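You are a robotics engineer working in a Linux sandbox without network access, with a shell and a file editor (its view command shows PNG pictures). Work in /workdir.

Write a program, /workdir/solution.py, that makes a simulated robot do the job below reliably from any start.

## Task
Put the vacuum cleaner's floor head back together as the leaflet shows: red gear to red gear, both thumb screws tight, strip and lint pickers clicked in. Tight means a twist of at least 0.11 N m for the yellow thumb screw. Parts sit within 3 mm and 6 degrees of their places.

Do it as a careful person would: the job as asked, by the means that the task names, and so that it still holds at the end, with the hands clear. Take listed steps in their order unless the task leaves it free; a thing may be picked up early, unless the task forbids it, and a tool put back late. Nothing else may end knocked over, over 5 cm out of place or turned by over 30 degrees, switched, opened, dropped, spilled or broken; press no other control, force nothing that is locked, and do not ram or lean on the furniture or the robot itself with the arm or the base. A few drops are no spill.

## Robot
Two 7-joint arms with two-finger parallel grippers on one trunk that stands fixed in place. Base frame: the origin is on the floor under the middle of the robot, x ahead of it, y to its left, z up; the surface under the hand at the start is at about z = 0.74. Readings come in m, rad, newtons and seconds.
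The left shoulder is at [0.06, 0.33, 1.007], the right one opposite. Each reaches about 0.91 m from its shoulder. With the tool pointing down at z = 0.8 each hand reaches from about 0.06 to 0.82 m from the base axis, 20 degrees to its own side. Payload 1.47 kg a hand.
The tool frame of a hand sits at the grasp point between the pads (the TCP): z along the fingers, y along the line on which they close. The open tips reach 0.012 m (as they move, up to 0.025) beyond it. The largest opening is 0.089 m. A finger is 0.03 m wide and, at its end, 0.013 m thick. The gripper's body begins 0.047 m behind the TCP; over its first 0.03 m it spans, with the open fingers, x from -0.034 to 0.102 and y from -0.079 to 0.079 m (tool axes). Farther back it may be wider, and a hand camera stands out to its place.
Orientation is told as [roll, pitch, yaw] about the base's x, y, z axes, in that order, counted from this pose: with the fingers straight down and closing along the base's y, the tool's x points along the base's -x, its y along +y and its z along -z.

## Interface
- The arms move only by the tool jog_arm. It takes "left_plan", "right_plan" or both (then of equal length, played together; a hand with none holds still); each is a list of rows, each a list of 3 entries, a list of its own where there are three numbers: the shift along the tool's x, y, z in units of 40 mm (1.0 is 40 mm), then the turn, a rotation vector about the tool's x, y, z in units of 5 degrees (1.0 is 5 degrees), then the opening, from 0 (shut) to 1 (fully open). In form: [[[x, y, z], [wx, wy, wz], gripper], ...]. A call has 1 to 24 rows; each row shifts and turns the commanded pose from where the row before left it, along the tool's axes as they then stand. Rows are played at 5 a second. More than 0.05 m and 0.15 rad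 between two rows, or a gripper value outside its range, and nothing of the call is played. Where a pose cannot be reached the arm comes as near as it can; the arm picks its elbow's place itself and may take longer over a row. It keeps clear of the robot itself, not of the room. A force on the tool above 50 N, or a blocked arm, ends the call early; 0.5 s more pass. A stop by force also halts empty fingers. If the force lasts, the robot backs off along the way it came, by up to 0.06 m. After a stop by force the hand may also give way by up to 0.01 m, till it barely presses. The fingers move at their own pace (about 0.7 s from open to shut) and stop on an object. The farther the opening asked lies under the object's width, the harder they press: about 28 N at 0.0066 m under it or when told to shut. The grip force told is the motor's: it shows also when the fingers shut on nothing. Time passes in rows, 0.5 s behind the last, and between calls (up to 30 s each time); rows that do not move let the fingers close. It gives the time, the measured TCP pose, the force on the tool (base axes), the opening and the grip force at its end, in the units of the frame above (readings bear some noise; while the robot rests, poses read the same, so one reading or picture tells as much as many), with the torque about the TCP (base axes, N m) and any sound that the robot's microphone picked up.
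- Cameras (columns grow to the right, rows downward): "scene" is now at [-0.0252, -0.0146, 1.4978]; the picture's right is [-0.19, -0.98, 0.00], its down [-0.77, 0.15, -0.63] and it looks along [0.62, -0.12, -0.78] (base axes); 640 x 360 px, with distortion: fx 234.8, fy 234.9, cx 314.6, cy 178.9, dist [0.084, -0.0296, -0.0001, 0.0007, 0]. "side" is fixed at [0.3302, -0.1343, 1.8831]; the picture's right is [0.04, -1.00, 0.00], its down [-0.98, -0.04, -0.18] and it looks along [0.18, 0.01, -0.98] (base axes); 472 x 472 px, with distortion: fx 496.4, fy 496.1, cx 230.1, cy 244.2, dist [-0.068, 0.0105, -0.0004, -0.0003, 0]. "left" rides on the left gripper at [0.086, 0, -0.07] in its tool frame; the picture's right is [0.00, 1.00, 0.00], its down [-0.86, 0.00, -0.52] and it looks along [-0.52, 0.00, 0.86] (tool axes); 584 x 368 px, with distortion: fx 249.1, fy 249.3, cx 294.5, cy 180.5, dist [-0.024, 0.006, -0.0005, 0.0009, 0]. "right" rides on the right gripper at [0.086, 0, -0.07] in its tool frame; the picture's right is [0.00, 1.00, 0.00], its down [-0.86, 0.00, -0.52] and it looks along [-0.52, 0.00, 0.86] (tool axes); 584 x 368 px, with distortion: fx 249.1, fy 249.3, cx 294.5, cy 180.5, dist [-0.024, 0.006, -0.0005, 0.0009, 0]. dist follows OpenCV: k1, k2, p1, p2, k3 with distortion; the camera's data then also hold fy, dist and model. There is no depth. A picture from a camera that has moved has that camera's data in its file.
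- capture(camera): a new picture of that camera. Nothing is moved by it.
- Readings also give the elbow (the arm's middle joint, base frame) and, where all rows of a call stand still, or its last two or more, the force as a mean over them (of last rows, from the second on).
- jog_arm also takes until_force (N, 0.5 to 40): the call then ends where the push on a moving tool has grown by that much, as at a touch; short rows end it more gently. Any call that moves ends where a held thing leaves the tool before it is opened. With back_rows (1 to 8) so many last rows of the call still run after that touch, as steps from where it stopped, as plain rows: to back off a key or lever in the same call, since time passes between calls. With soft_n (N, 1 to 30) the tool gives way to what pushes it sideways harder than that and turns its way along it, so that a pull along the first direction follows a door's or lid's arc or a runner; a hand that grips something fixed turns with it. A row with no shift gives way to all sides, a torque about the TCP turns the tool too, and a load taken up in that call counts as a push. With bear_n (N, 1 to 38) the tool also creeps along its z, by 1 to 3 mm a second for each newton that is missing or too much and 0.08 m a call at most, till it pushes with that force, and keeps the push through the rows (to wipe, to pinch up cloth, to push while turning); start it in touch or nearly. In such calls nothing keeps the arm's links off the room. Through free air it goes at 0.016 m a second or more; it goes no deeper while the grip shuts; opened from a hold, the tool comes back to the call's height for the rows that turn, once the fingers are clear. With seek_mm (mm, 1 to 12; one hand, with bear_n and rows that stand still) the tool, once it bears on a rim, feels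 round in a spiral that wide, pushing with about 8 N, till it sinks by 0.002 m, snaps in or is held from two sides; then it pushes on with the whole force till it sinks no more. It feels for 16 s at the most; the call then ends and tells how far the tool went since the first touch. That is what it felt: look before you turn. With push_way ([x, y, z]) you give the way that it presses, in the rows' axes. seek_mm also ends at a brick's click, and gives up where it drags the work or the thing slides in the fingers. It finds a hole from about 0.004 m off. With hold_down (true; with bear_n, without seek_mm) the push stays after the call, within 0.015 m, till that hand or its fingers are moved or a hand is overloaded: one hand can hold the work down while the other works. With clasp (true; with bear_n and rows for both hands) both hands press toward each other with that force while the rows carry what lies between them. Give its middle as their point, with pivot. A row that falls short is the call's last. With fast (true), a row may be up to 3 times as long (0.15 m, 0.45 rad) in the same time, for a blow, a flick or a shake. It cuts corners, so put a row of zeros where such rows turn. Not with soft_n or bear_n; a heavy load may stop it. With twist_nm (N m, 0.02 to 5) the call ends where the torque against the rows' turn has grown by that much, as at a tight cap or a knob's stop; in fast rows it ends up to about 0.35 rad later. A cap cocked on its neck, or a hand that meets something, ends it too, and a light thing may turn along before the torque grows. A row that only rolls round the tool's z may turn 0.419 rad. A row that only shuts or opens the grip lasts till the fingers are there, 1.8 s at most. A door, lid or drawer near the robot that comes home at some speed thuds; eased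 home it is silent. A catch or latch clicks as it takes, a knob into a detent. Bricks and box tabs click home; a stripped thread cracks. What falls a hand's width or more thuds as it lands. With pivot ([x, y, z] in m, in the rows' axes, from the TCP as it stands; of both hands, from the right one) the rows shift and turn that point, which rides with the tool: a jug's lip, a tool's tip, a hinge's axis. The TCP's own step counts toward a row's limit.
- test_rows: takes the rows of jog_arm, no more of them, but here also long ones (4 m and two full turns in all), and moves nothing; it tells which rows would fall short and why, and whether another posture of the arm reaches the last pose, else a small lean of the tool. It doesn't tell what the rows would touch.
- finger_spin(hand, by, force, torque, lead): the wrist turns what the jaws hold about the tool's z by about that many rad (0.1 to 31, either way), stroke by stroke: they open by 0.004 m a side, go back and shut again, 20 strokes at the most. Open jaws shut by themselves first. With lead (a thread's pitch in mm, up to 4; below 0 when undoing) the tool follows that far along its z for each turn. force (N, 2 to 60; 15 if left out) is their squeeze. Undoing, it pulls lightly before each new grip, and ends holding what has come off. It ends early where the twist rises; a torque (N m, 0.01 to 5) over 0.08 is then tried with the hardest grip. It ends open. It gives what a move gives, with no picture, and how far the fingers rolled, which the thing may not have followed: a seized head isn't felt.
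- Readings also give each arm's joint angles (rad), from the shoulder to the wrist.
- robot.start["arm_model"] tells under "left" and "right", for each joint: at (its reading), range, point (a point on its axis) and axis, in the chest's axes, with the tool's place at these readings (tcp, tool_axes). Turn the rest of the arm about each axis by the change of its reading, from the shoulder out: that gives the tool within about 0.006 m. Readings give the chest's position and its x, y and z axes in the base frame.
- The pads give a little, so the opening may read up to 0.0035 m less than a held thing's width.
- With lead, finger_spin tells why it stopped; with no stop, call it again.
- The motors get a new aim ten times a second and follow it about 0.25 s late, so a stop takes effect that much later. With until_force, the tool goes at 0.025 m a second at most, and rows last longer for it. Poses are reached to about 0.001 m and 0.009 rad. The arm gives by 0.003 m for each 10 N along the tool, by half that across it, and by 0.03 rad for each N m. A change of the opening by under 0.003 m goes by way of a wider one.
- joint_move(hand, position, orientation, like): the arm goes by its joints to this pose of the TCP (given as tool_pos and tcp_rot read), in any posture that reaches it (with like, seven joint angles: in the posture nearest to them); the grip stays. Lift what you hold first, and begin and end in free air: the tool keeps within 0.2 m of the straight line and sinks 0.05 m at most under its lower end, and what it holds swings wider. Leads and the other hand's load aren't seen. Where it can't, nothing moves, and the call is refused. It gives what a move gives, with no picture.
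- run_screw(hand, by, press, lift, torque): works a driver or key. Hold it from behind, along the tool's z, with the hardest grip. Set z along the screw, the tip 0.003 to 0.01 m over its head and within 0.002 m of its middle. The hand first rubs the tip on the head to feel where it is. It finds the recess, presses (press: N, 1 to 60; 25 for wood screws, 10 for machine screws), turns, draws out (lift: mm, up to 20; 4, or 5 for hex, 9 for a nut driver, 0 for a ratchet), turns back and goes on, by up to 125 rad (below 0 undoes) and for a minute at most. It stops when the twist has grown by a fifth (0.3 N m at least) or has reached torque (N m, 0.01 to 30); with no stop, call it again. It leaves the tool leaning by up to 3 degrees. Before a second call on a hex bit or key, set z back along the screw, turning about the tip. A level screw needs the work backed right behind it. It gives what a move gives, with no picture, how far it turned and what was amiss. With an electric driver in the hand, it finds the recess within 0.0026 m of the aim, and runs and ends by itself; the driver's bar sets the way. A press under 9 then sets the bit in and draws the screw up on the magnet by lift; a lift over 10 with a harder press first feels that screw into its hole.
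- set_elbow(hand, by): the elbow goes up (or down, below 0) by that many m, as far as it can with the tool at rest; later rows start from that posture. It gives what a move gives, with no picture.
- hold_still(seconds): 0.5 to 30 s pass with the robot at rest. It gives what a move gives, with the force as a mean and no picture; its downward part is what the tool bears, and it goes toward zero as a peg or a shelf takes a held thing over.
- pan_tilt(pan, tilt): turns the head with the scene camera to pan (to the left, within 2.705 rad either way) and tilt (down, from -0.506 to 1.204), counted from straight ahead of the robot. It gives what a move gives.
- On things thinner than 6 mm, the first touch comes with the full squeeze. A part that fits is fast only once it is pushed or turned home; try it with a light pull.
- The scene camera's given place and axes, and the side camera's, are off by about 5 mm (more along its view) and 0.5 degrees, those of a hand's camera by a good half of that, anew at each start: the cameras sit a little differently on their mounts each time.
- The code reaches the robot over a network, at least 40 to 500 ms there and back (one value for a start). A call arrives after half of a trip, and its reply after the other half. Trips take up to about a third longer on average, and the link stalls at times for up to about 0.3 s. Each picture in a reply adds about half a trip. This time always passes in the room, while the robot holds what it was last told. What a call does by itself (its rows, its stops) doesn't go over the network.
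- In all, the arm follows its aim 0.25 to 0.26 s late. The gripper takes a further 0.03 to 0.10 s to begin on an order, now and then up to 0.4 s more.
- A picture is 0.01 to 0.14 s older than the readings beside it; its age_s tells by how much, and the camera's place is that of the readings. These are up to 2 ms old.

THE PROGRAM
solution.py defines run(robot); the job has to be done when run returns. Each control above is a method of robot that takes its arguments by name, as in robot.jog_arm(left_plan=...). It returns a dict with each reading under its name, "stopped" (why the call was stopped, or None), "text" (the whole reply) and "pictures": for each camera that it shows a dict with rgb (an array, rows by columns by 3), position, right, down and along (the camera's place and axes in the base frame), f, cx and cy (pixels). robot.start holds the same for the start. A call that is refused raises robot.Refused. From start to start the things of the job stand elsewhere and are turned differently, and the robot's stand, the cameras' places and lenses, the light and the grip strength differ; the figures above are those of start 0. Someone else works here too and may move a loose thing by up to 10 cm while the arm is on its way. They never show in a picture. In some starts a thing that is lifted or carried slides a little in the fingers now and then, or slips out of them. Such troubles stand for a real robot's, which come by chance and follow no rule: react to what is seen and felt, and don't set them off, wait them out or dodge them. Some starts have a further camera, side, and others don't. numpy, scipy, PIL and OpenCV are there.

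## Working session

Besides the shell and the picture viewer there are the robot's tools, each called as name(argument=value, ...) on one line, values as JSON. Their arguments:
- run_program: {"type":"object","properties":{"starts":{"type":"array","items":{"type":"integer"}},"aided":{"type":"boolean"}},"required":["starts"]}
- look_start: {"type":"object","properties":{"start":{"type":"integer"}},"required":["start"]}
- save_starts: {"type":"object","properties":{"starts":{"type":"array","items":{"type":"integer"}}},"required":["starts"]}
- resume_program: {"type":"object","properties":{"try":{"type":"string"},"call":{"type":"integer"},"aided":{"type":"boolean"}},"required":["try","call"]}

Start 0 reads:
t: 0.0
left_tool_pos: [0.4307, 0.1699, 1.0236]
left_tcp_rot: [0.0, 0.0, 0.0]
left_force: [0.2, -0.2, -0.5]
left_wrist_torque: [-0.04, -0.01, -0.02]
left_grip_width: 0.0888
left_finger_force: 0.0
left_joint angles: [0.686, -0.26, -0.25, 2.14, -0.066, 1.255, -2.676]
left_elbow: [0.0497, 0.3558, 1.3034]
right_tool_pos: [0.6014, -0.2596, 0.9956]
right_tcp_rot: [0.0, 0.0, 0.0]
right_force: [0.2, 0.2, 0.6]
right_wrist_torque: [0.01, -0.01, 0.0]
right_grip_width: 0.089
right_finger_force: 0.1
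right_joint angles: [-0.911, 0.73, 1.456, 1.613, -0.73, 1.463, -2.541]
right_elbow: [0.2249, -0.4543, 1.2218]
chest position: [-0.0, 0.0, 1.007]
chest axes: [[1.0, -0.0002, 0.0], [0.0002, 1.0, 0.0], [0.0, 0.0, 1.0]]
head pan, tilt: [-0.188, 0.894]
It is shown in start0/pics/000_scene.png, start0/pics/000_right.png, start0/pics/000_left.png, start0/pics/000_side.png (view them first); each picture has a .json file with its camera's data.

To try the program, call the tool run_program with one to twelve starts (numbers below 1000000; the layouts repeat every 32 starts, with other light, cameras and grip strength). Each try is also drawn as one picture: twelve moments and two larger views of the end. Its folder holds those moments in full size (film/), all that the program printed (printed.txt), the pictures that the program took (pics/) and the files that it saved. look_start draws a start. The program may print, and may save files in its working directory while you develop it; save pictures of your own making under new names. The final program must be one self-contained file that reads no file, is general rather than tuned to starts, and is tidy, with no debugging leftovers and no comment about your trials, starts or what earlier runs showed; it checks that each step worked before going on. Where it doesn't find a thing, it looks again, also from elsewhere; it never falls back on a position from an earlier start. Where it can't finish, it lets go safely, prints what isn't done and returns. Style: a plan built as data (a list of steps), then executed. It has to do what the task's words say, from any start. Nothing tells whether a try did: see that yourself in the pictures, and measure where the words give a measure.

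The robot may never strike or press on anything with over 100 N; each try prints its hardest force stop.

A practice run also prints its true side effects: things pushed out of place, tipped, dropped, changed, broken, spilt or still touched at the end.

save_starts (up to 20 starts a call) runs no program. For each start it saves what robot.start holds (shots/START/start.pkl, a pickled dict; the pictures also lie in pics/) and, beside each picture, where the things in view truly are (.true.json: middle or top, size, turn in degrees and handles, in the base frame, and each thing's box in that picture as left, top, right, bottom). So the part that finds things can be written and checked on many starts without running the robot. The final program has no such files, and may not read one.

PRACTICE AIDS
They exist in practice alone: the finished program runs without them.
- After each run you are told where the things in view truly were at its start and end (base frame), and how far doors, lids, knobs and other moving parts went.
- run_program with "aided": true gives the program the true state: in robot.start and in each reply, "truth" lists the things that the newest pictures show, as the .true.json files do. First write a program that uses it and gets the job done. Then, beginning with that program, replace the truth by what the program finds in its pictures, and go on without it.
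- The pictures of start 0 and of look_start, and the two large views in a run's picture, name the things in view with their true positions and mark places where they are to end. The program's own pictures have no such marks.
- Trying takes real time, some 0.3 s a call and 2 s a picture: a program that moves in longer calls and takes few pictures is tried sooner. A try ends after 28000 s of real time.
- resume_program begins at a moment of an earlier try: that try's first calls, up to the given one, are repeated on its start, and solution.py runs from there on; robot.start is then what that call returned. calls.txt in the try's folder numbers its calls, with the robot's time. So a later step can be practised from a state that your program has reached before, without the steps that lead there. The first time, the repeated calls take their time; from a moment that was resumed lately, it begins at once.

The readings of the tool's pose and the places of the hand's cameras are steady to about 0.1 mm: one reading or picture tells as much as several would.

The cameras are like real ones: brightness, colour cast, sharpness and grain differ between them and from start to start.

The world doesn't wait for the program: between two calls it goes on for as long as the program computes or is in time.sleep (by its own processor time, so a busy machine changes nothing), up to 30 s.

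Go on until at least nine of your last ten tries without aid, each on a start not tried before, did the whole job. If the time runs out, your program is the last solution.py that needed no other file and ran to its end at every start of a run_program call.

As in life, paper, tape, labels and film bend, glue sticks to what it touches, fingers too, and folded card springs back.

```bash
cd /workdir; ls -laR . | head -60; cat start0/pics/*.json; nproc; free -g; python3 -c "import cv2, scipy, numpy; print(cv2.__version__, scipy.__version__, numpy.__version__)"; pip list 2>/dev/null
```

```text
.:
total 16
drwxr-xr-x  4 agent agent 4096 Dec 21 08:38 .
drwxr-xr-x 22 root  root  4096 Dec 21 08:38 ..
drwxr-xr-x  2 agent agent 4096 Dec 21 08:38 pics
drwxr-xr-x  3 agent agent 4096 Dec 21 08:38 start0

./pics:
total 8
drwxr-xr-x 2 agent agent 4096 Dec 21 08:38 .
drwxr-xr-x 4 agent agent 4096 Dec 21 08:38 ..

./start0:
total 12
drwxr-xr-x 3 agent agent 4096 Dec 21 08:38 .
drwxr-xr-x 4 agent agent 4096 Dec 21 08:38 ..
drwxr-xr-x 2 agent agent 4096 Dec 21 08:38 pics

./start0/pics:
total 1268
drwxr-xr-x 2 agent agent   4096 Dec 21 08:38 .
drwxr-xr-x 3 agent agent   4096 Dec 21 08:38 ..
-rw-r--r-- 1 agent agent    272 Jan  1  1970 000_left.json
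-rw-r--r-- 1 agent agent 297089 Jan  1  1970 000_left.png
-rw-r--r-- 1 agent agent    272 Jan  1  1970 000_right.json
-rw-r--r-- 1 agent agent 310334 Jan  1  1970 000_right.png
-rw-r--r-- 1 agent agent    279 Jan  1  1970 000_scene.json
-rw-r--r-- 1 agent agent 336147 Jan  1  1970 000_scene.png
-rw-r--r-- 1 agent agent    277 Jan  1  1970 000_side.json
-rw-r--r-- 1 agent agent 320025 Jan  1  1970 000_side.png
{"position": [0.3436, 0.1694, 1.0941], "right": [0.0001, 1.0, 0.0009], "down": [0.8553, -0.0005, 0.5181], "along": [0.5181, 0.0008, -0.8553], "f": 249.1, "cx": 294.5, "cy": 180.5, "fy": 249.3, "dist": [-0.024, 0.006, -0.0005, 0.0009, 0], "model": "radial", "age_s": 0.039}{"position": [0.5148, -0.2595, 1.0671], "right": [-0.0004, 1.0, 0.0013], "down": [0.855, -0.0004, 0.5185], "along": [0.5185, 0.0012, -0.855], "f": 249.1, "cx": 294.5, "cy": 180.5, "fy": 249.3, "dist": [-0.024, 0.006, -0.0005, 0.0009, 0], "model": "radial", "age_s": 0.019}{"position": [-0.0252, -0.0146, 1.4978], "right": [-0.1869, -0.9824, 0.0], "down": [-0.7651, 0.1456, -0.6273], "along": [0.6162, -0.1173, -0.7788], "f": 234.8, "cx": 314.6, "cy": 178.9, "fy": 234.9, "dist": [0.084, -0.0296, -0.0001, 0.0007, 0], "model": "radial", "age_s": 0.026}{"position": [0.3302, -0.1343, 1.8831], "right": [0.0444, -0.999, 0.0], "down": [-0.9818, -0.0437, -0.1847], "along": [0.1845, 0.0082, -0.9828], "f": 496.4, "cx": 230.1, "cy": 244.2, "fy": 496.1, "dist": [-0.068, 0.0105, -0.0004, -0.0003, 0], "model": "radial", "age_s": 0.092}2
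               total        used        free      shared  buff/cache   available
Mem:               3           0           3           0           0           3
Swap:              0           0           0
4.12.0 1.16.1 2.3.5
```

View /workdir/start0/pics/000_scene.png

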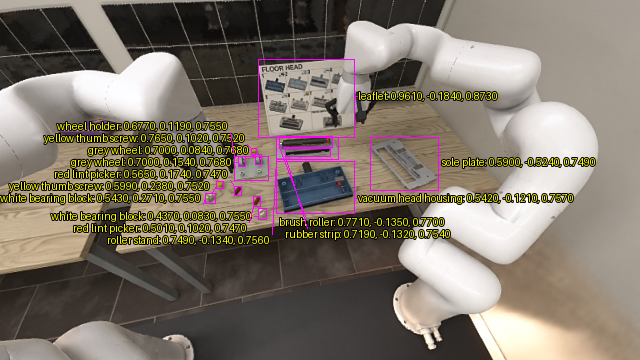

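View /workdir/start0/pics/000_right.png

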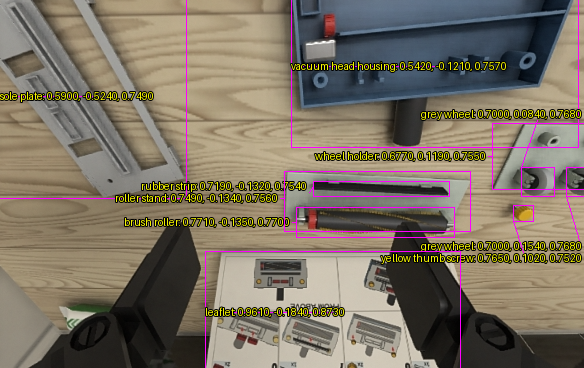

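View /workdir/start0/pics/000_left.png

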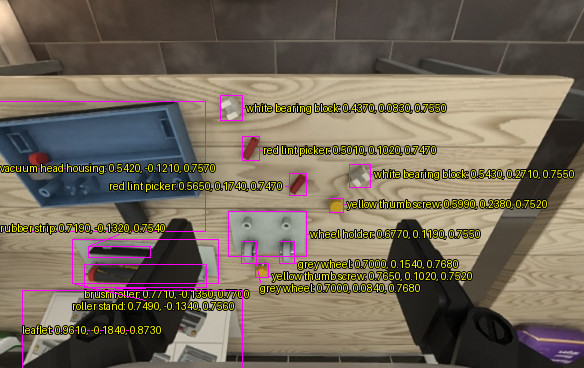

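View /workdir/start0/pics/000_side.png

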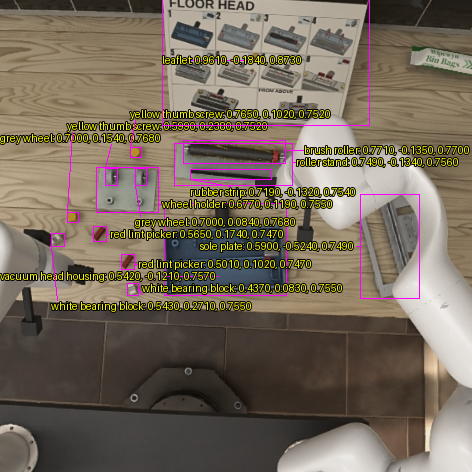

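save_starts(starts=[0,1,2,3,4,5,6,7,8,9,10,11,12,13,14,15])

```text
shots/0: start.pkl, pics/000_scene.true.json, pics/000_right.true.json, pics/000_left.true.json, pics/000_side.true.json
shots/1: start.pkl, pics/000_scene.true.json, pics/000_right.true.json, pics/000_left.true.json, pics/000_side.true.json
shots/2: start.pkl, pics/000_scene.true.json, pics/000_right.true.json, pics/000_left.true.json, pics/000_side.true.json
shots/3: start.pkl, pics/000_scene.true.json, pics/000_right.true.json, pics/000_left.true.json, pics/000_side.true.json
shots/4: start.pkl, pics/000_scene.true.json, pics/000_right.true.json, pics/000_left.true.json, pics/000_side.true.json
shots/5: start.pkl, pics/000_scene.true.json, pics/000_right.true.json, pics/000_left.true.json, pics/000_side.true.json
shots/6: start.pkl, pics/000_scene.true.json, pics/000_right.true.json, pics/000_left.true.json, pics/000_side.true.json
shots/7: start.pkl, pics/000_scene.true.json, pics/000_right.true.json, pics/000_left.true.json, pics/000_side.true.json
shots/8: start.pkl, pics/000_scene.true.json, pics/000_right.true.json, pics/000_left.true.json, pics/000_side.true.json
shots/9: start.pkl, pics/000_scene.true.json, pics/000_right.true.json, pics/000_left.true.json, pics/000_side.true.json
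shots/10: start.pkl, pics/000_scene.true.json, pics/000_right.true.json, pics/000_left.true.json, pics/000_side.true.json
shots/11: start.pkl, pics/000_scene.true.json, pics/000_right.true.json, pics/000_left.true.json, pics/000_side.true.json
shots/12: start.pkl, pics/000_scene.true.json, pics/000_right.true.json, pics/000_left.true.json, pics/000_side.true.json
shots/13: start.pkl, pics/000_scene.true.json, pics/000_right.true.json, pics/000_left.true.json, pics/000_side.true.json
shots/14: start.pkl, pics/000_scene.true.json, pics/000_right.true.json, pics/000_left.true.json, pics/000_side.true.json
shots/15: start.pkl, pics/000_scene.true.json, pics/000_right.true.json, pics/000_left.true.json, pics/000_side.true.json
```

look_start(start=1)

```text
t: 0.0
left_tool_pos: [0.4145, 0.2058, 1.0731]
left_tcp_rot: [0.0, 0.0, 0.0]
left_force: [-0.1, -0.2, -0.4]
left_wrist_torque: [0.02, -0.02, -0.05]
left_grip_width: 0.0889
left_finger_force: 0.1
left_joint angles: [0.656, -0.365, -0.262, 2.086, -0.094, 1.41, -2.716]
left_elbow: [0.0223, 0.3763, 1.2975]
right_tool_pos: [0.3694, -0.1297, 1.0791]
right_tcp_rot: [0.0, 0.0, 0.0]
right_force: [0.4, -1.0, 0.0]
right_wrist_torque: [-0.02, 0.02, -0.05]
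right_grip_width: 0.089
right_finger_force: 0.0
right_joint angles: [1.061, -0.408, -0.387, 2.086, -0.152, 1.438, -2.419]
right_elbow: [0.0397, -0.404, 1.2961]
chest position: [-0.0001, 0.0001, 1.007]
chest axes: [[1.0, -0.0002, 0.0], [0.0002, 1.0, 0.0], [0.0, 0.0, 1.0]]
head pan, tilt: [-0.347, 1.04]
pictures: runs/002_start1/pics/000_scene.png, runs/002_start1/pics/000_right.png, runs/002_start1/pics/000_left.png, runs/002_start1/pics/000_side.png
```

save_starts(starts=[16,17,18,19,20,21,22,23,24,25,26,27,28,29,30,31])

```text
shots/16: start.pkl, pics/000_scene.true.json, pics/000_right.true.json, pics/000_left.true.json, pics/000_side.true.json
shots/17: start.pkl, pics/000_scene.true.json, pics/000_right.true.json, pics/000_left.true.json, pics/000_side.true.json
shots/18: start.pkl, pics/000_scene.true.json, pics/000_right.true.json, pics/000_left.true.json, pics/000_side.true.json
shots/19: start.pkl, pics/000_scene.true.json, pics/000_right.true.json, pics/000_left.true.json, pics/000_side.true.json
shots/20: start.pkl, pics/000_scene.true.json, pics/000_right.true.json, pics/000_left.true.json, pics/000_side.true.json
shots/21: start.pkl, pics/000_scene.true.json, pics/000_right.true.json, pics/000_left.true.json, pics/000_side.true.json
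shots/22: start.pkl, pics/000_scene.true.json, pics/000_right.true.json, pics/000_left.true.json, pics/000_side.true.json
shots/23: start.pkl, pics/000_scene.true.json, pics/000_right.true.json, pics/000_left.true.json, pics/000_side.true.json
shots/24: start.pkl, pics/000_scene.true.json, pics/000_right.true.json, pics/000_left.true.json, pics/000_side.true.json
shots/25: start.pkl, pics/000_scene.true.json, pics/000_right.true.json, pics/000_left.true.json, pics/000_side.true.json
shots/26: start.pkl, pics/000_scene.true.json, pics/000_right.true.json, pics/000_left.true.json, pics/000_side.true.json
shots/27: start.pkl, pics/000_scene.true.json, pics/000_right.true.json, pics/000_left.true.json, pics/000_side.true.json
shots/28: start.pkl, pics/000_scene.true.json, pics/000_right.true.json, pics/000_left.true.json, pics/000_side.true.json
shots/29: start.pkl, pics/000_scene.true.json, pics/000_right.true.json, pics/000_left.true.json, pics/000_side.true.json
shots/30: start.pkl, pics/000_scene.true.json, pics/000_right.true.json, pics/000_left.true.json, pics/000_side.true.json
shots/31: start.pkl, pics/000_scene.true.json, pics/000_right.true.json, pics/000_left.true.json, pics/000_side.true.json
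```

```bash
cd /workdir; ls -R shots/0 runs; cat shots/0/pics/000_side.true.json; echo; python3 -c "
import pickle
d=pickle.load(open('shots/0/start.pkl','rb'))
for k,v in d.items():
    if k=='pictures':
        for c,p in v.items(): print(c,{a:(b if a!='rgb' else b.shape) for a,b in p.items()})
    else: print(k,':',v)
"
```

```text
runs:
002_start1

runs/002_start1:
pics

runs/002_start1/pics:
000_left.json
000_left.png
000_right.json
000_right.png
000_scene.json
000_scene.png
000_side.json
000_side.png

shots/0:
pics
start.pkl

shots/0/pics:
000_left.json
000_left.png
000_left.true.json
000_right.json
000_right.png
000_right.true.json
000_scene.json
000_scene.png
000_scene.true.json
000_side.json
000_side.png
000_side.true.json
{"time_s": 0.0, "things": [{"name": "vacuum head housing", "centre": [0.542, -0.121, 0.757], "size": [0.27, 0.204, 0.034], "yaw": -85.0, "tilt": 0, "foot_top_z": [0.74, 0.774], "box": [164, 203, 286, 295]}, {"name": "brush roller", "centre": [0.771, -0.135, 0.77], "size": [0.244, 0.03, 0.03], "yaw": -93.0, "tilt": 7, "foot_top_z": [0.753, 0.787], "box": [183, 140, 285, 163]}, {"name": "sole plate", "centre": [0.59, -0.524, 0.749], "size": [0.277, 0.147, 0.018], "yaw": -166.0, "tilt": 0, "foot_top_z": [0.74, 0.758], "box": [360, 194, 419, 298]}, {"name": "white bearing block", "centre": [0.437, 0.083, 0.755], "size": [0.014, 0.024, 0.03], "yaw": 114.0, "tilt": 0, "foot_top_z": [0.74, 0.769], "box": [127, 283, 138, 295]}, {"name": "grey wheel", "centre": [0.7, 0.154, 0.768], "size": [0.027, 0.04, 0.04], "yaw": -90.0, "tilt": 11, "foot_top_z": [0.744, 0.791], "box": [105, 168, 117, 185]}, {"name": "white bearing block", "centre": [0.543, 0.271, 0.755], "size": [0.014, 0.024, 0.03], "yaw": -138.0, "tilt": 0, "foot_top_z": [0.74, 0.769], "box": [51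, 233, 64, 246]}, {"name": "grey wheel", "centre": [0.7, 0.084, 0.768], "size": [0.027, 0.04, 0.04], "yaw": -90.0, "tilt": 11, "foot_top_z": [0.744, 0.791], "box": [135, 168, 146, 185]}, {"name": "rubber strip", "centre": [0.719, -0.132, 0.754], "size": [0.2, 0.004, 0.018], "yaw": -93.0, "tilt": 0, "foot_top_z": [0.745, 0.763], "box": [190, 169, 271, 179]}, {"name": "yellow thumb screw", "centre": [0.599, 0.238, 0.752], "size": [0.022, 0.022, 0.025], "yaw": 176.0, "tilt": 0, "foot_top_z": [0.74, 0.765], "box": [67, 212, 78, 222]}, {"name": "red lint picker", "centre": [0.501, 0.102, 0.747], "size": [0.034, 0.012, 0.014], "yaw": -30.0, "tilt": 0, "foot_top_z": [0.74, 0.754], "box": [121, 254, 134, 269]}, {"name": "yellow thumb screw", "centre": [0.765, 0.102, 0.752], "size": [0.022, 0.022, 0.025], "yaw": -83.0, "tilt": 0, "foot_top_z": [0.74, 0.765], "box": [130, 147, 141, 157]}, {"name": "red lint picker", "centre": [0.565, 0.174, 0.747], "size": [0.034, 0.012, 0.014], "yaw": -32.0, "tilt": 0, "foot_top_z": [0.74, 0.754], "box": [93, 226, 106, 241]}, {"name": "roller stand", "centre": [0.749, -0.134, 0.756], "size": [0.28, 0.09, 0.033], "yaw": -93.0, "tilt": 0, "foot_top_z": [0.74, 0.773], "box": [174, 143, 292, 185]}, {"name": "wheel holder", "centre": [0.677, 0.119, 0.755], "size": [0.14, 0.104, 0.031], "yaw": -90.0, "tilt": 0, "foot_top_z": [0.74, 0.771], "box": [96, 167, 158, 212]}, {"name": "leaflet", "centre": [0.961, -0.184, 0.873], "size": [0.42, 0.193, 0.265], "yaw": -90.0, "tilt": 0, "foot_top_z": [0.74, 1.005], "box": [162, -5, 369, 125]}]}
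stopped : None
text : t: 0.0
left_tool_pos: [0.4307, 0.1699, 1.0236]
left_tcp_rot: [0.0, 0.0, 0.0]
left_force: [0.2, -0.2, -0.5]
left_wrist_torque: [-0.04, -0.01, -0.02]
left_grip_width: 0.0888
left_finger_force: 0.0
left_joint angles: [0.686, -0.26, -0.25, 2.14, -0.066, 1.255, -2.676]
left_elbow: [0.0497, 0.3558, 1.3034]
right_tool_pos: [0.6014, -0.2596, 0.9956]
right_tcp_rot: [0.0, 0.0, 0.0]
right_force: [0.2, 0.2, 0.6]
right_wrist_torque: [0.01, -0.01, 0.0]
right_grip_width: 0.089
right_finger_force: 0.1
right_joint angles: [-0.911, 0.73, 1.456, 1.613, -0.73, 1.463, -2.541]
right_elbow: [0.2249, -0.4543, 1.2218]
chest position: [-0.0, 0.0, 1.007]
chest axes: [[1.0, -0.0002, 0.0], [0.0002, 1.0, 0.0], [0.0, 0.0, 1.0]]
head pan, tilt: [-0.188, 0.894]
t : 0.0
left_tool_pos : [0.4307, 0.1699, 1.0236]
left_tcp_rot : [0.0, 0.0, 0.0]
left_force : [0.2, -0.2, -0.5]
left_wrist_torque : [-0.04, -0.01, -0.02]
left_grip_width : 0.0888
left_finger_force : 0.0
left_joint angles : [0.686, -0.26, -0.25, 2.14, -0.066, 1.255, -2.676]
left_elbow : [0.0497, 0.3558, 1.3034]
right_tool_pos : [0.6014, -0.2596, 0.9956]
right_tcp_rot : [0.0, 0.0, 0.0]
right_force : [0.2, 0.2, 0.6]
right_wrist_torque : [0.01, -0.01, 0.0]
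right_grip_width : 0.089
right_finger_force : 0.1
right_joint angles : [-0.911, 0.73, 1.456, 1.613, -0.73, 1.463, -2.541]
right_elbow : [0.2249, -0.4543, 1.2218]
chest position : [-0.0, 0.0, 1.007]
chest axes : [[1.0, -0.0002, 0.0], [0.0002, 1.0, 0.0], [0.0, 0.0, 1.0]]
head pan, tilt : [-0.188, 0.894]
scene {'position': array([-0.0252, -0.0146,  1.4978]), 'right': array([-0.1869, -0.9824,  0.    ]), 'down': array([-0.7651,  0.1456, -0.6273]), 'along': array([ 0.6162, -0.1173, -0.7788]), 'f': 234.8, 'cx': 314.6, 'cy': 178.9, 'fy': 234.9, 'dist': array([ 0.084 , -0.0296, -0.0001,  0.0007,  0.    ]), 'model': 'radial', 'age_s': 0.026, 'rgb': (360, 640, 3)}
right {'position': array([ 0.5148, -0.2595,  1.0671]), 'right': array([-4.0e-04,  1.0e+00,  1.3e-03]), 'down': array([ 8.550e-01, -4.000e-04,  5.185e-01]), 'along': array([ 0.5185,  0.0012, -0.855 ]), 'f': 249.1, 'cx': 294.5, 'cy': 180.5, 'fy': 249.3, 'dist': array([-0.024 ,  0.006 , -0.0005,  0.0009,  0.    ]), 'model': 'radial', 'age_s': 0.019, 'rgb': (368, 584, 3)}
left {'position': array([0.3436, 0.1694, 1.0941]), 'right': array([1.e-04, 1.e+00, 9.e-04]), 'down': array([ 8.553e-01, -5.000e-04,  5.181e-01]), 'along': array([ 5.181e-01,  8.000e-04, -8.553e-01]), 'f': 249.1, 'cx': 294.5, 'cy': 180.5, 'fy': 249.3, 'dist': array([-0.024 ,  0.006 , -0.0005,  0.0009,  0.    ]), 'model': 'radial', 'age_s': 0.039, 'rgb': (368, 584, 3)}
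side {'position': array([ 0.3302, -0.1343,  1.8831]), 'right': array([ 0.0444, -0.999 ,  0.    ]), 'down': array([-0.9818, -0.0437, -0.1847]), 'along': array([ 0.1845,  0.0082, -0.9828]), 'f': 496.4, 'cx': 230.1, 'cy': 244.2, 'fy': 496.1, 'dist': array([-0.068 ,  0.0105, -0.0004, -0.0003,  0.    ]), 'model': 'radial', 'age_s': 0.092, 'rgb': (472, 472, 3)}
arm_model : {'left': {'at': [0.68661, -0.2597, -0.24906, 2.13925, -0.06667, 1.25489, -2.67559], 'range': [[-3.05433, 3.05433], [-2.02458, 2.05949], [-3.05433, 3.05433], [-0.05236, 3.15905], [-3.05433, 3.05433], [-1.65806, 3.10669], [-3.05433, 3.05433]], 'point': [[0.06, 0.33, 0.0], [0.06, 0.33, 0.0], [0.0018, 0.3777, 0.2832], [0.048, 0.3565, 0.2962], [0.3626, 0.204, 0.2634], [0.3626, 0.204, 0.2634], [0.4305, 0.1698, 0.1664]], 'axis': [[0.0, 0.0, -1.0], [0.6339, 0.7734, 0.0], [0.1987, -0.1628, -0.9664], [0.4301, 0.9006, -0.0633], [-0.8491, 0.4273, 0.3105], [0.4495, 0.8933, 0.0], [-0.0001, 0.0, 1.0]], 'slides': [False, False, False, False, False, False, False], 'tcp': [0.4305, 0.1698, 0.0166], 'tool_axes': [[-1.0, 0.0002, -0.0001], [0.0002, 1.0, 0.0], [0.0001, 0.0, -1.0]]}, 'right': {'at': [-0.91176, 0.72937, 1.45578, 1.61181, -0.72867, 1.46311, -2.54137], 'range': [[-3.05433, 3.05433], [-2.02458, 2.05949], [-3.05433, 3.05433], [-0.05236, 3.15905], [-3.05433, 3.05433], [-1.65806, 3.10669], [-3.05433, 3.05433]], 'point': [[0.06, -0.33, 0.0], [0.06, -0.33, 0.0], [0.1795, -0.4844, 0.2185], [0.2235, -0.456, 0.2145], [0.5388, -0.3027, 0.2353], [0.5388, -0.3027, 0.2353], [0.6015, -0.2597, 0.1383]], 'axis': [[0.0, 0.0, 1.0], [0.7906, 0.6123, 0.0], [0.408, -0.5269, 0.7456], [-0.3628, 0.6559, 0.662], [0.8203, 0.5618, -0.107], [-0.565, 0.8251, -0.0002], [0.0005, 0.0002, -1.0]], 'slides': [False, False, False, False, False, False, False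], 'tcp': [0.6016, -0.2597, -0.0115], 'tool_axes': [[-1.0, -0.0002, -0.0005], [-0.0002, 1.0, 0.0002], [0.0005, 0.0002, -1.0]]}}
```

```bash
cd /workdir; mkdir -p tools view; cat > tools/lay.py <<'E'
import json,glob,sys
for s in range(32):
    th={}
    for f in glob.glob(f'shots/{s}/pics/*.true.json'):
        for t in json.load(open(f))['things']:
            th[(t['name'],tuple(t['centre']))]=t
    print('==',s, [f.split('_')[-1][:-4] for f in glob.glob(f'shots/{s}/pics/*.png')])
    for k in sorted(th):
        t=th[k]; print('   ',t['name'],t['centre'],t['size'],t['yaw'],t['tilt'],t['foot_top_z'])
E
python3 tools/lay.py | head -150
python3 - <<'E'
import cv2,numpy as np,os
ims=[]
for s in range(32):
    im=cv2.imread(f'shots/{s}/pics/000_scene.png')
    im=cv2.resize(im,(640,360)); cv2.putText(im,str(s),(5,25),0,1,(0,0,255),2); ims.append(im)
for k in range(4):
    cv2.imwrite(f'view/sc{k}.png',np.vstack([np.hstack(ims[k*8+2*i:k*8+2*i+2]) for i in range(4)]))
E
```

```text
== 0 ['scene', 'left', 'right', 'side']
    brush roller [0.771, -0.135, 0.77] [0.244, 0.03, 0.03] -93.0 7 [0.753, 0.787]
    grey wheel [0.7, 0.084, 0.768] [0.027, 0.04, 0.04] -90.0 11 [0.744, 0.791]
    grey wheel [0.7, 0.154, 0.768] [0.027, 0.04, 0.04] -90.0 11 [0.744, 0.791]
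    leaflet [0.961, -0.184, 0.873] [0.42, 0.193, 0.265] -90.0 0 [0.74, 1.005]
    red lint picker [0.501, 0.102, 0.747] [0.034, 0.012, 0.014] -30.0 0 [0.74, 0.754]
    red lint picker [0.565, 0.174, 0.747] [0.034, 0.012, 0.014] -32.0 0 [0.74, 0.754]
    roller stand [0.749, -0.134, 0.756] [0.28, 0.09, 0.033] -93.0 0 [0.74, 0.773]
    rubber strip [0.719, -0.132, 0.754] [0.2, 0.004, 0.018] -93.0 0 [0.745, 0.763]
    sole plate [0.59, -0.524, 0.749] [0.277, 0.147, 0.018] -166.0 0 [0.74, 0.758]
    vacuum head housing [0.542, -0.121, 0.757] [0.27, 0.204, 0.034] -85.0 0 [0.74, 0.774]
    wheel holder [0.677, 0.119, 0.755] [0.14, 0.104, 0.031] -90.0 0 [0.74, 0.771]
    white bearing block [0.437, 0.083, 0.755] [0.014, 0.024, 0.03] 114.0 0 [0.74, 0.769]
    white bearing block [0.543, 0.271, 0.755] [0.014, 0.024, 0.03] -138.0 0 [0.74, 0.769]
    yellow thumb screw [0.599, 0.238, 0.752] [0.022, 0.022, 0.025] 176.0 0 [0.74, 0.765]
    yellow thumb screw [0.765, 0.102, 0.752] [0.022, 0.022, 0.025] -83.0 0 [0.74, 0.765]
== 1 ['scene', 'left', 'right', 'side']
    brush roller [0.557, -0.169, 0.77] [0.244, 0.03, 0.03] -88.0 7 [0.753, 0.787]
    grey wheel [0.449, 0.115, 0.768] [0.027, 0.04, 0.04] -92.0 11 [0.744, 0.791]
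    grey wheel [0.452, 0.185, 0.768] [0.027, 0.04, 0.04] -92.0 11 [0.744, 0.791]
    leaflet [0.729, -0.137, 0.873] [0.42, 0.193, 0.265] -88.0 0 [0.74, 1.005]
    red lint picker [0.226, -0.025, 0.747] [0.034, 0.012, 0.014] 79.0 0 [0.74, 0.754]
    red lint picker [0.318, 0.138, 0.747] [0.034, 0.012, 0.014] -54.0 0 [0.74, 0.754]
    roller stand [0.535, -0.17, 0.756] [0.28, 0.09, 0.033] -88.0 0 [0.74, 0.773]
    rubber strip [0.505, -0.172, 0.754] [0.2, 0.004, 0.018] -88.0 0 [0.745, 0.763]
    sole plate [0.39, -0.488, 0.749] [0.277, 0.147, 0.018] 29.0 0 [0.74, 0.758]
    vacuum head housing [0.359, -0.16, 0.757] [0.27, 0.204, 0.034] -89.0 0 [0.74, 0.774]
    wheel holder [0.427, 0.151, 0.755] [0.14, 0.104, 0.031] -92.0 0 [0.74, 0.771]
    white bearing block [0.453, 0.266, 0.755] [0.014, 0.024, 0.03] -36.0 0 [0.74, 0.769]
    white bearing block [0.652, 0.181, 0.755] [0.014, 0.024, 0.03] 143.0 0 [0.74, 0.769]
    yellow thumb screw [0.374, 0.084, 0.757] [0.022, 0.022, 0.025] -154.0 0 [0.745, 0.77]
    yellow thumb screw [0.536, 0.128, 0.752] [0.022, 0.022, 0.025] 58.0 0 [0.74, 0.765]
== 2 ['scene', 'left', 'right', 'side']
    brush roller [0.77, -0.147, 0.77] [0.244, 0.03, 0.03] -89.0 7 [0.753, 0.787]
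    grey wheel [0.758, 0.092, 0.768] [0.027, 0.04, 0.04] -91.0 11 [0.744, 0.791]
    grey wheel [0.759, 0.162, 0.768] [0.027, 0.04, 0.04] -91.0 11 [0.744, 0.791]
    red lint picker [0.564, 0.15, 0.747] [0.034, 0.012, 0.014] 122.0 0 [0.74, 0.754]
    red lint picker [0.623, 0.171, 0.747] [0.034, 0.012, 0.014] 124.0 0 [0.74, 0.754]
    roller stand [0.749, -0.147, 0.756] [0.28, 0.09, 0.033] -89.0 0 [0.74, 0.773]
    rubber strip [0.719, -0.148, 0.754] [0.2, 0.004, 0.018] -89.0 0 [0.745, 0.763]
    sole plate [0.584, -0.519, 0.749] [0.277, 0.147, 0.018] 58.0 0 [0.74, 0.758]
    vacuum head housing [0.556, -0.15, 0.757] [0.27, 0.204, 0.034] -87.0 0 [0.74, 0.774]
    wheel holder [0.735, 0.127, 0.755] [0.14, 0.104, 0.031] -91.0 0 [0.74, 0.771]
    white bearing block [0.493, 0.019, 0.755] [0.014, 0.024, 0.03] -109.0 0 [0.74, 0.769]
    white bearing block [0.762, 0.265, 0.755] [0.014, 0.024, 0.03] -81.0 0 [0.74, 0.769]
    yellow thumb screw [0.529, 0.284, 0.752] [0.022, 0.022, 0.025] -63.0 0 [0.74, 0.765]
    yellow thumb screw [0.611, 0.112, 0.752] [0.022, 0.022, 0.025] 99.0 0 [0.74, 0.765]
== 3 ['scene', 'left', 'right', 'side']
    brush roller [0.712, -0.197, 0.77] [0.244, 0.03, 0.03] -92.0 7 [0.753, 0.787]
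    grey wheel [0.629, 0.035, 0.768] [0.027, 0.04, 0.04] -90.0 11 [0.744, 0.791]
    grey wheel [0.629, 0.105, 0.768] [0.027, 0.04, 0.04] -90.0 11 [0.744, 0.791]
    red lint picker [0.409, -0.025, 0.747] [0.034, 0.012, 0.014] 48.0 0 [0.74, 0.754]
    red lint picker [0.454, 0.137, 0.747] [0.034, 0.012, 0.014] -88.0 0 [0.74, 0.754]
    roller stand [0.691, -0.197, 0.756] [0.28, 0.09, 0.033] -92.0 0 [0.74, 0.773]
    rubber strip [0.661, -0.195, 0.754] [0.2, 0.004, 0.018] -92.0 0 [0.745, 0.763]
    sole plate [0.598, -0.532, 0.749] [0.277, 0.147, 0.018] -63.0 0 [0.74, 0.758]
    vacuum head housing [0.516, -0.2, 0.757] [0.27, 0.204, 0.034] -89.0 0 [0.74, 0.774]
    wheel holder [0.605, 0.07, 0.755] [0.14, 0.104, 0.031] -90.0 0 [0.74, 0.771]
    white bearing block [0.545, 0.238, 0.755] [0.014, 0.024, 0.03] -27.0 0 [0.74, 0.769]
    white bearing block [0.707, -0.007, 0.755] [0.014, 0.024, 0.03] -95.0 0 [0.74, 0.769]
    yellow thumb screw [0.483, -0.012, 0.752] [0.022, 0.022, 0.025] 16.0 0 [0.74, 0.765]
    yellow thumb screw [0.779, 0.109, 0.752] [0.022, 0.022, 0.025] -111.0 0 [0.74, 0.765]
== 4 ['scene', 'left', 'right', 'side']
    brush roller [0.717, -0.277, 0.77] [0.244, 0.03, 0.03] -89.0 7 [0.753, 0.787]
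    grey wheel [0.609, -0.032, 0.768] [0.027, 0.04, 0.04] -96.0 11 [0.744, 0.791]
    grey wheel [0.616, 0.038, 0.768] [0.027, 0.04, 0.04] -96.0 11 [0.744, 0.791]
    red lint picker [0.439, 0.007, 0.747] [0.034, 0.012, 0.014] -93.0 0 [0.74, 0.754]
    red lint picker [0.489, -0.043, 0.747] [0.034, 0.012, 0.014] 37.0 0 [0.74, 0.754]
    roller stand [0.696, -0.278, 0.756] [0.28, 0.09, 0.033] -89.0 0 [0.74, 0.773]
    rubber strip [0.666, -0.278, 0.754] [0.2, 0.004, 0.018] -89.0 0 [0.745, 0.763]
    sole plate [0.551, -0.582, 0.749] [0.277, 0.147, 0.018] -29.0 0 [0.74, 0.758]
    vacuum head housing [0.5, -0.246, 0.757] [0.27, 0.204, 0.034] -93.0 0 [0.74, 0.774]
    wheel holder [0.589, 0.005, 0.755] [0.14, 0.104, 0.031] -96.0 0 [0.74, 0.771]
    white bearing block [0.387, 0.024, 0.755] [0.014, 0.024, 0.03] 178.0 0 [0.74, 0.769]
    white bearing block [0.474, 0.023, 0.755] [0.014, 0.024, 0.03] 35.0 0 [0.74, 0.769]
    yellow thumb screw [0.704, -0.06, 0.752] [0.022, 0.022, 0.025] -18.0 0 [0.74, 0.765]
    yellow thumb screw [0.799, 0.0, 0.752] [0.022, 0.022, 0.025] -161.0 0 [0.74, 0.765]
== 5 ['scene', 'left', 'right', 'side']
    brush roller [0.761, -0.131, 0.77] [0.244, 0.03, 0.03] -96.0 7 [0.753, 0.787]
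    grey wheel [0.633, 0.088, 0.768] [0.027, 0.04, 0.04] -95.0 11 [0.744, 0.791]
    grey wheel [0.64, 0.157, 0.768] [0.027, 0.04, 0.04] -95.0 11 [0.744, 0.791]
    red lint picker [0.475, 0.135, 0.747] [0.034, 0.012, 0.014] 50.0 0 [0.74, 0.754]
    red lint picker [0.706, 0.178, 0.747] [0.034, 0.012, 0.014] 78.0 0 [0.74, 0.754]
    rubber strip [0.71, -0.125, 0.754] [0.2, 0.004, 0.018] -96.0 0 [0.745, 0.763]
    sole plate [0.615, -0.497, 0.749] [0.277, 0.147, 0.018] -150.0 0 [0.74, 0.758]
    vacuum head housing [0.533, -0.177, 0.757] [0.27, 0.204, 0.034] -82.0 0 [0.74, 0.774]
    wheel holder [0.613, 0.125, 0.755] [0.14, 0.104, 0.031] -95.0 0 [0.74, 0.771]
    white bearing block [0.463, 0.199, 0.755] [0.014, 0.024, 0.03] 164.0 0 [0.74, 0.769]
    white bearing block [0.771, 0.163, 0.755] [0.014, 0.024, 0.03] -25.0 0 [0.74, 0.769]
    yellow thumb screw [0.541, 0.261, 0.752] [0.022, 0.022, 0.025] 58.0 0 [0.74, 0.765]
    yellow thumb screw [0.586, 0.254, 0.752] [0.022, 0.022, 0.025] 27.0 0 [0.74, 0.765]
== 6 ['scene', 'left', 'right', 'side']
    brush roller [0.696, -0.215, 0.77] [0.244, 0.03, 0.03] -87.0 7 [0.753, 0.787]
    grey wheel [0.629, 0.035, 0.768] [0.027, 0.04, 0.04] -90.0 11 [0.744, 0.791]
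    grey wheel [0.629, 0.105, 0.768] [0.027, 0.04, 0.04] -90.0 11 [0.744, 0.791]
    red lint picker [0.47, 0.035, 0.747] [0.034, 0.012, 0.014] -40.0 0 [0.74, 0.754]
    red lint picker [0.712, 0.015, 0.747] [0.034, 0.012, 0.014] -44.0 0 [0.74, 0.754]
    roller stand [0.674, -0.216, 0.756] [0.28, 0.09, 0.033] -87.0 0 [0.74, 0.773]
    rubber strip [0.644, -0.217, 0.754] [0.2, 0.004, 0.018] -87.0 0 [0.745, 0.763]
    sole plate [0.476, -0.534, 0.749] [0.277, 0.147, 0.018] -105.0 0 [0.74, 0.758]
    vacuum head housing [0.49, -0.209, 0.757] [0.27, 0.204, 0.034] 95.0 0 [0.74, 0.774]
    wheel holder [0.605, 0.07, 0.755] [0.14, 0.104, 0.031] -90.0 0 [0.74, 0.771]
    white bearing block [0.682, 0.172, 0.755] [0.014, 0.024, 0.03] -113.0 0 [0.74, 0.769]
    white bearing block [0.695, 0.083, 0.755] [0.014, 0.024, 0.03] -53.0 0 [0.74, 0.769]
    yellow thumb screw [0.482, 0.084, 0.752] [0.022, 0.022, 0.025] -85.0 0 [0.74, 0.765]
    yellow thumb screw [0.56, 0.033, 0.759] [0.022, 0.022, 0.025] 126.0 4 [0.746, 0.773]
== 7 ['scene', 'left', 'right', 'side']
    brush roller [0.731, -0.09, 0.755] [0.244, 0.03, 0.03] 91.0 169 [0.737, 0.772]
    grey wheel [0.598, 0.101, 0.768] [0.027, 0.04, 0.04] -98.0 11 [0.744, 0.791]
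    grey wheel [0.609, 0.17, 0.768] [0.027, 0.04, 0.04] -98.0 11 [0.744, 0.791]
    red lint picker [0.32, -0.019, 0.747] [0.034, 0.012, 0.014] 94.0 0 [0.74, 0.754]
    red lint picker [0.409, 0.124, 0.747] [0.034, 0.012, 0.014] -177.0 0 [0.74, 0.754]
    roller stand [0.645, -0.154, 0.756] [0.28, 0.09, 0.033] -85.0 0 [0.74, 0.773]
    rubber strip [0.615, -0.156, 0.754] [0.2, 0.004, 0.018] -85.0 0 [0.745, 0.763]
    sole plate [0.524, -0.445, 0.749] [0.277, 0.147, 0.018] 163.0 0 [0.74, 0.758]
    vacuum head housing [0.459, -0.116, 0.757] [0.27, 0.204, 0.034] -91.0 0 [0.74, 0.774]
    wheel holder [0.58, 0.139, 0.755] [0.14, 0.104, 0.031] -98.0 0 [0.74, 0.771]
    white bearing block [0.344, 0.252, 0.755] [0.014, 0.024, 0.03] 27.0 0 [0.74, 0.769]
    white bearing block [0.492, 0.16, 0.755] [0.014, 0.024, 0.03] 25.0 0 [0.74, 0.769]
    yellow thumb screw [0.426, 0.317, 0.752] [0.022, 0.022, 0.025] 163.0 0 [0.74, 0.765]
    yellow thumb screw [0.457, 0.091, 0.752] [0.022, 0.022, 0.025] 48.0 0 [0.74, 0.765]
== 8 ['scene', 'left', 'right', 'side']
    brush roller [0.782, -0.127, 0.77] [0.244, 0.03, 0.03] -91.0 7 [0.753, 0.787]
    grey wheel [0.644, 0.113, 0.768] [0.027, 0.04, 0.04] -108.0 11 [0.744, 0.791]
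    grey wheel [0.665, 0.18, 0.768] [0.027, 0.04, 0.04] -108.0 11 [0.744, 0.791]
    leaflet [0.923, -0.242, 0.873] [0.42, 0.193, 0.265] -91.0 0 [0.74, 1.005]
    red lint picker [0.455, 0.053, 0.747] [0.034, 0.012, 0.014] -131.0 0 [0.74, 0.754]
    red lint picker [0.65, 0.023, 0.747] [0.034, 0.012, 0.014] 164.0 0 [0.74, 0.754]
    roller stand [0.76, -0.127, 0.756] [0.28, 0.09, 0.033] -91.0 0 [0.74, 0.773]
    rubber strip [0.73, -0.127, 0.754] [0.2, 0.004, 0.018] -91.0 0 [0.745, 0.763]
    sole plate [0.61, -0.464, 0.749] [0.277, 0.147, 0.018] -48.0 0 [0.74, 0.758]
    vacuum head housing [0.553, -0.149, 0.757] [0.27, 0.204, 0.034] -90.0 0 [0.74, 0.774]
    wheel holder [0.632, 0.154, 0.755] [0.14, 0.104, 0.031] -108.0 0 [0.74, 0.771]
    white bearing block [0.475, 0.214, 0.755] [0.014, 0.024, 0.03] -19.0 0 [0.74, 0.769]
    white bearing block [0.81, 0.055, 0.755] [0.014, 0.024, 0.03] -128.0 0 [0.74, 0.769]
    yellow thumb screw [0.506, 0.024, 0.752] [0.022, 0.022, 0.025] -94.0 0 [0.74, 0.765]
    yellow thumb screw [0.742, 0.138, 0.752] [0.022, 0.022, 0.025] 66.0 0 [0.74, 0.765]
== 9 ['scene', 'left', 'right', 'side']
    brush roller [0.658, -0.169, 0.77] [0.244, 0.03, 0.03] -85.0 7 [0.753, 0.787]
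    grey wheel [0.528, 0.073, 0.768] [0.027, 0.04, 0.04] -86.0 11 [0.744, 0.791]
    grey wheel [0.532, 0.003, 0.768] [0.027, 0.04, 0.04] -86.0 11 [0.744, 0.791]
    red lint picker [0.348, -0.018, 0.747] [0.034, 0.012, 0.014] 102.0 0 [0.74, 0.754]
    red lint picker [0.587, 0.07, 0.747] [0.034, 0.012, 0.014] 93.0 0 [0.74, 0.754]
    roller stand [0.636, -0.17, 0.756] [0.28, 0.09, 0.033] -85.0 0 [0.74, 0.773]
    rubber strip [0.606, -0.173, 0.754] [0.2, 0.004, 0.018] -85.0 0 [0.745, 0.763]
    sole plate [0.507, -0.556, 0.749] [0.277, 0.147, 0.018] 52.0 0 [0.74, 0.758]
    vacuum head housing [0.456, -0.237, 0.757] [0.27, 0.204, 0.034] -89.0 0 [0.74, 0.774]
    wheel holder [0.506, 0.037, 0.755] [0.14, 0.104, 0.031] -86.0 0 [0.74, 0.771]
    white bearing block [0.545, 0.141, 0.755] [0.014, 0.024, 0.03] 71.0 0 [0.74, 0.769]
    white bearing block [0.646, 0.211, 0.755] [0.014, 0.024, 0.03] 117.0 0 [0.74, 0.769]Traceback (most recent call last):
  File "/workdir/tools/lay.py", line 9, in <module>
    t=th[k]; print('   ',t['name'],t['centre'],t['size'],t['yaw'],t['tilt'],t['foot_top_z'])
             ~~~~~^^^^^^^^^^^^^^^^^^^^^^^^^^^^^^^^^^^^^^^^^^^^^^^^^^^^^^^^^^^^^^^^^^^^^^^^^^
BrokenPipeError: [Errno 32] Broken pipe
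```

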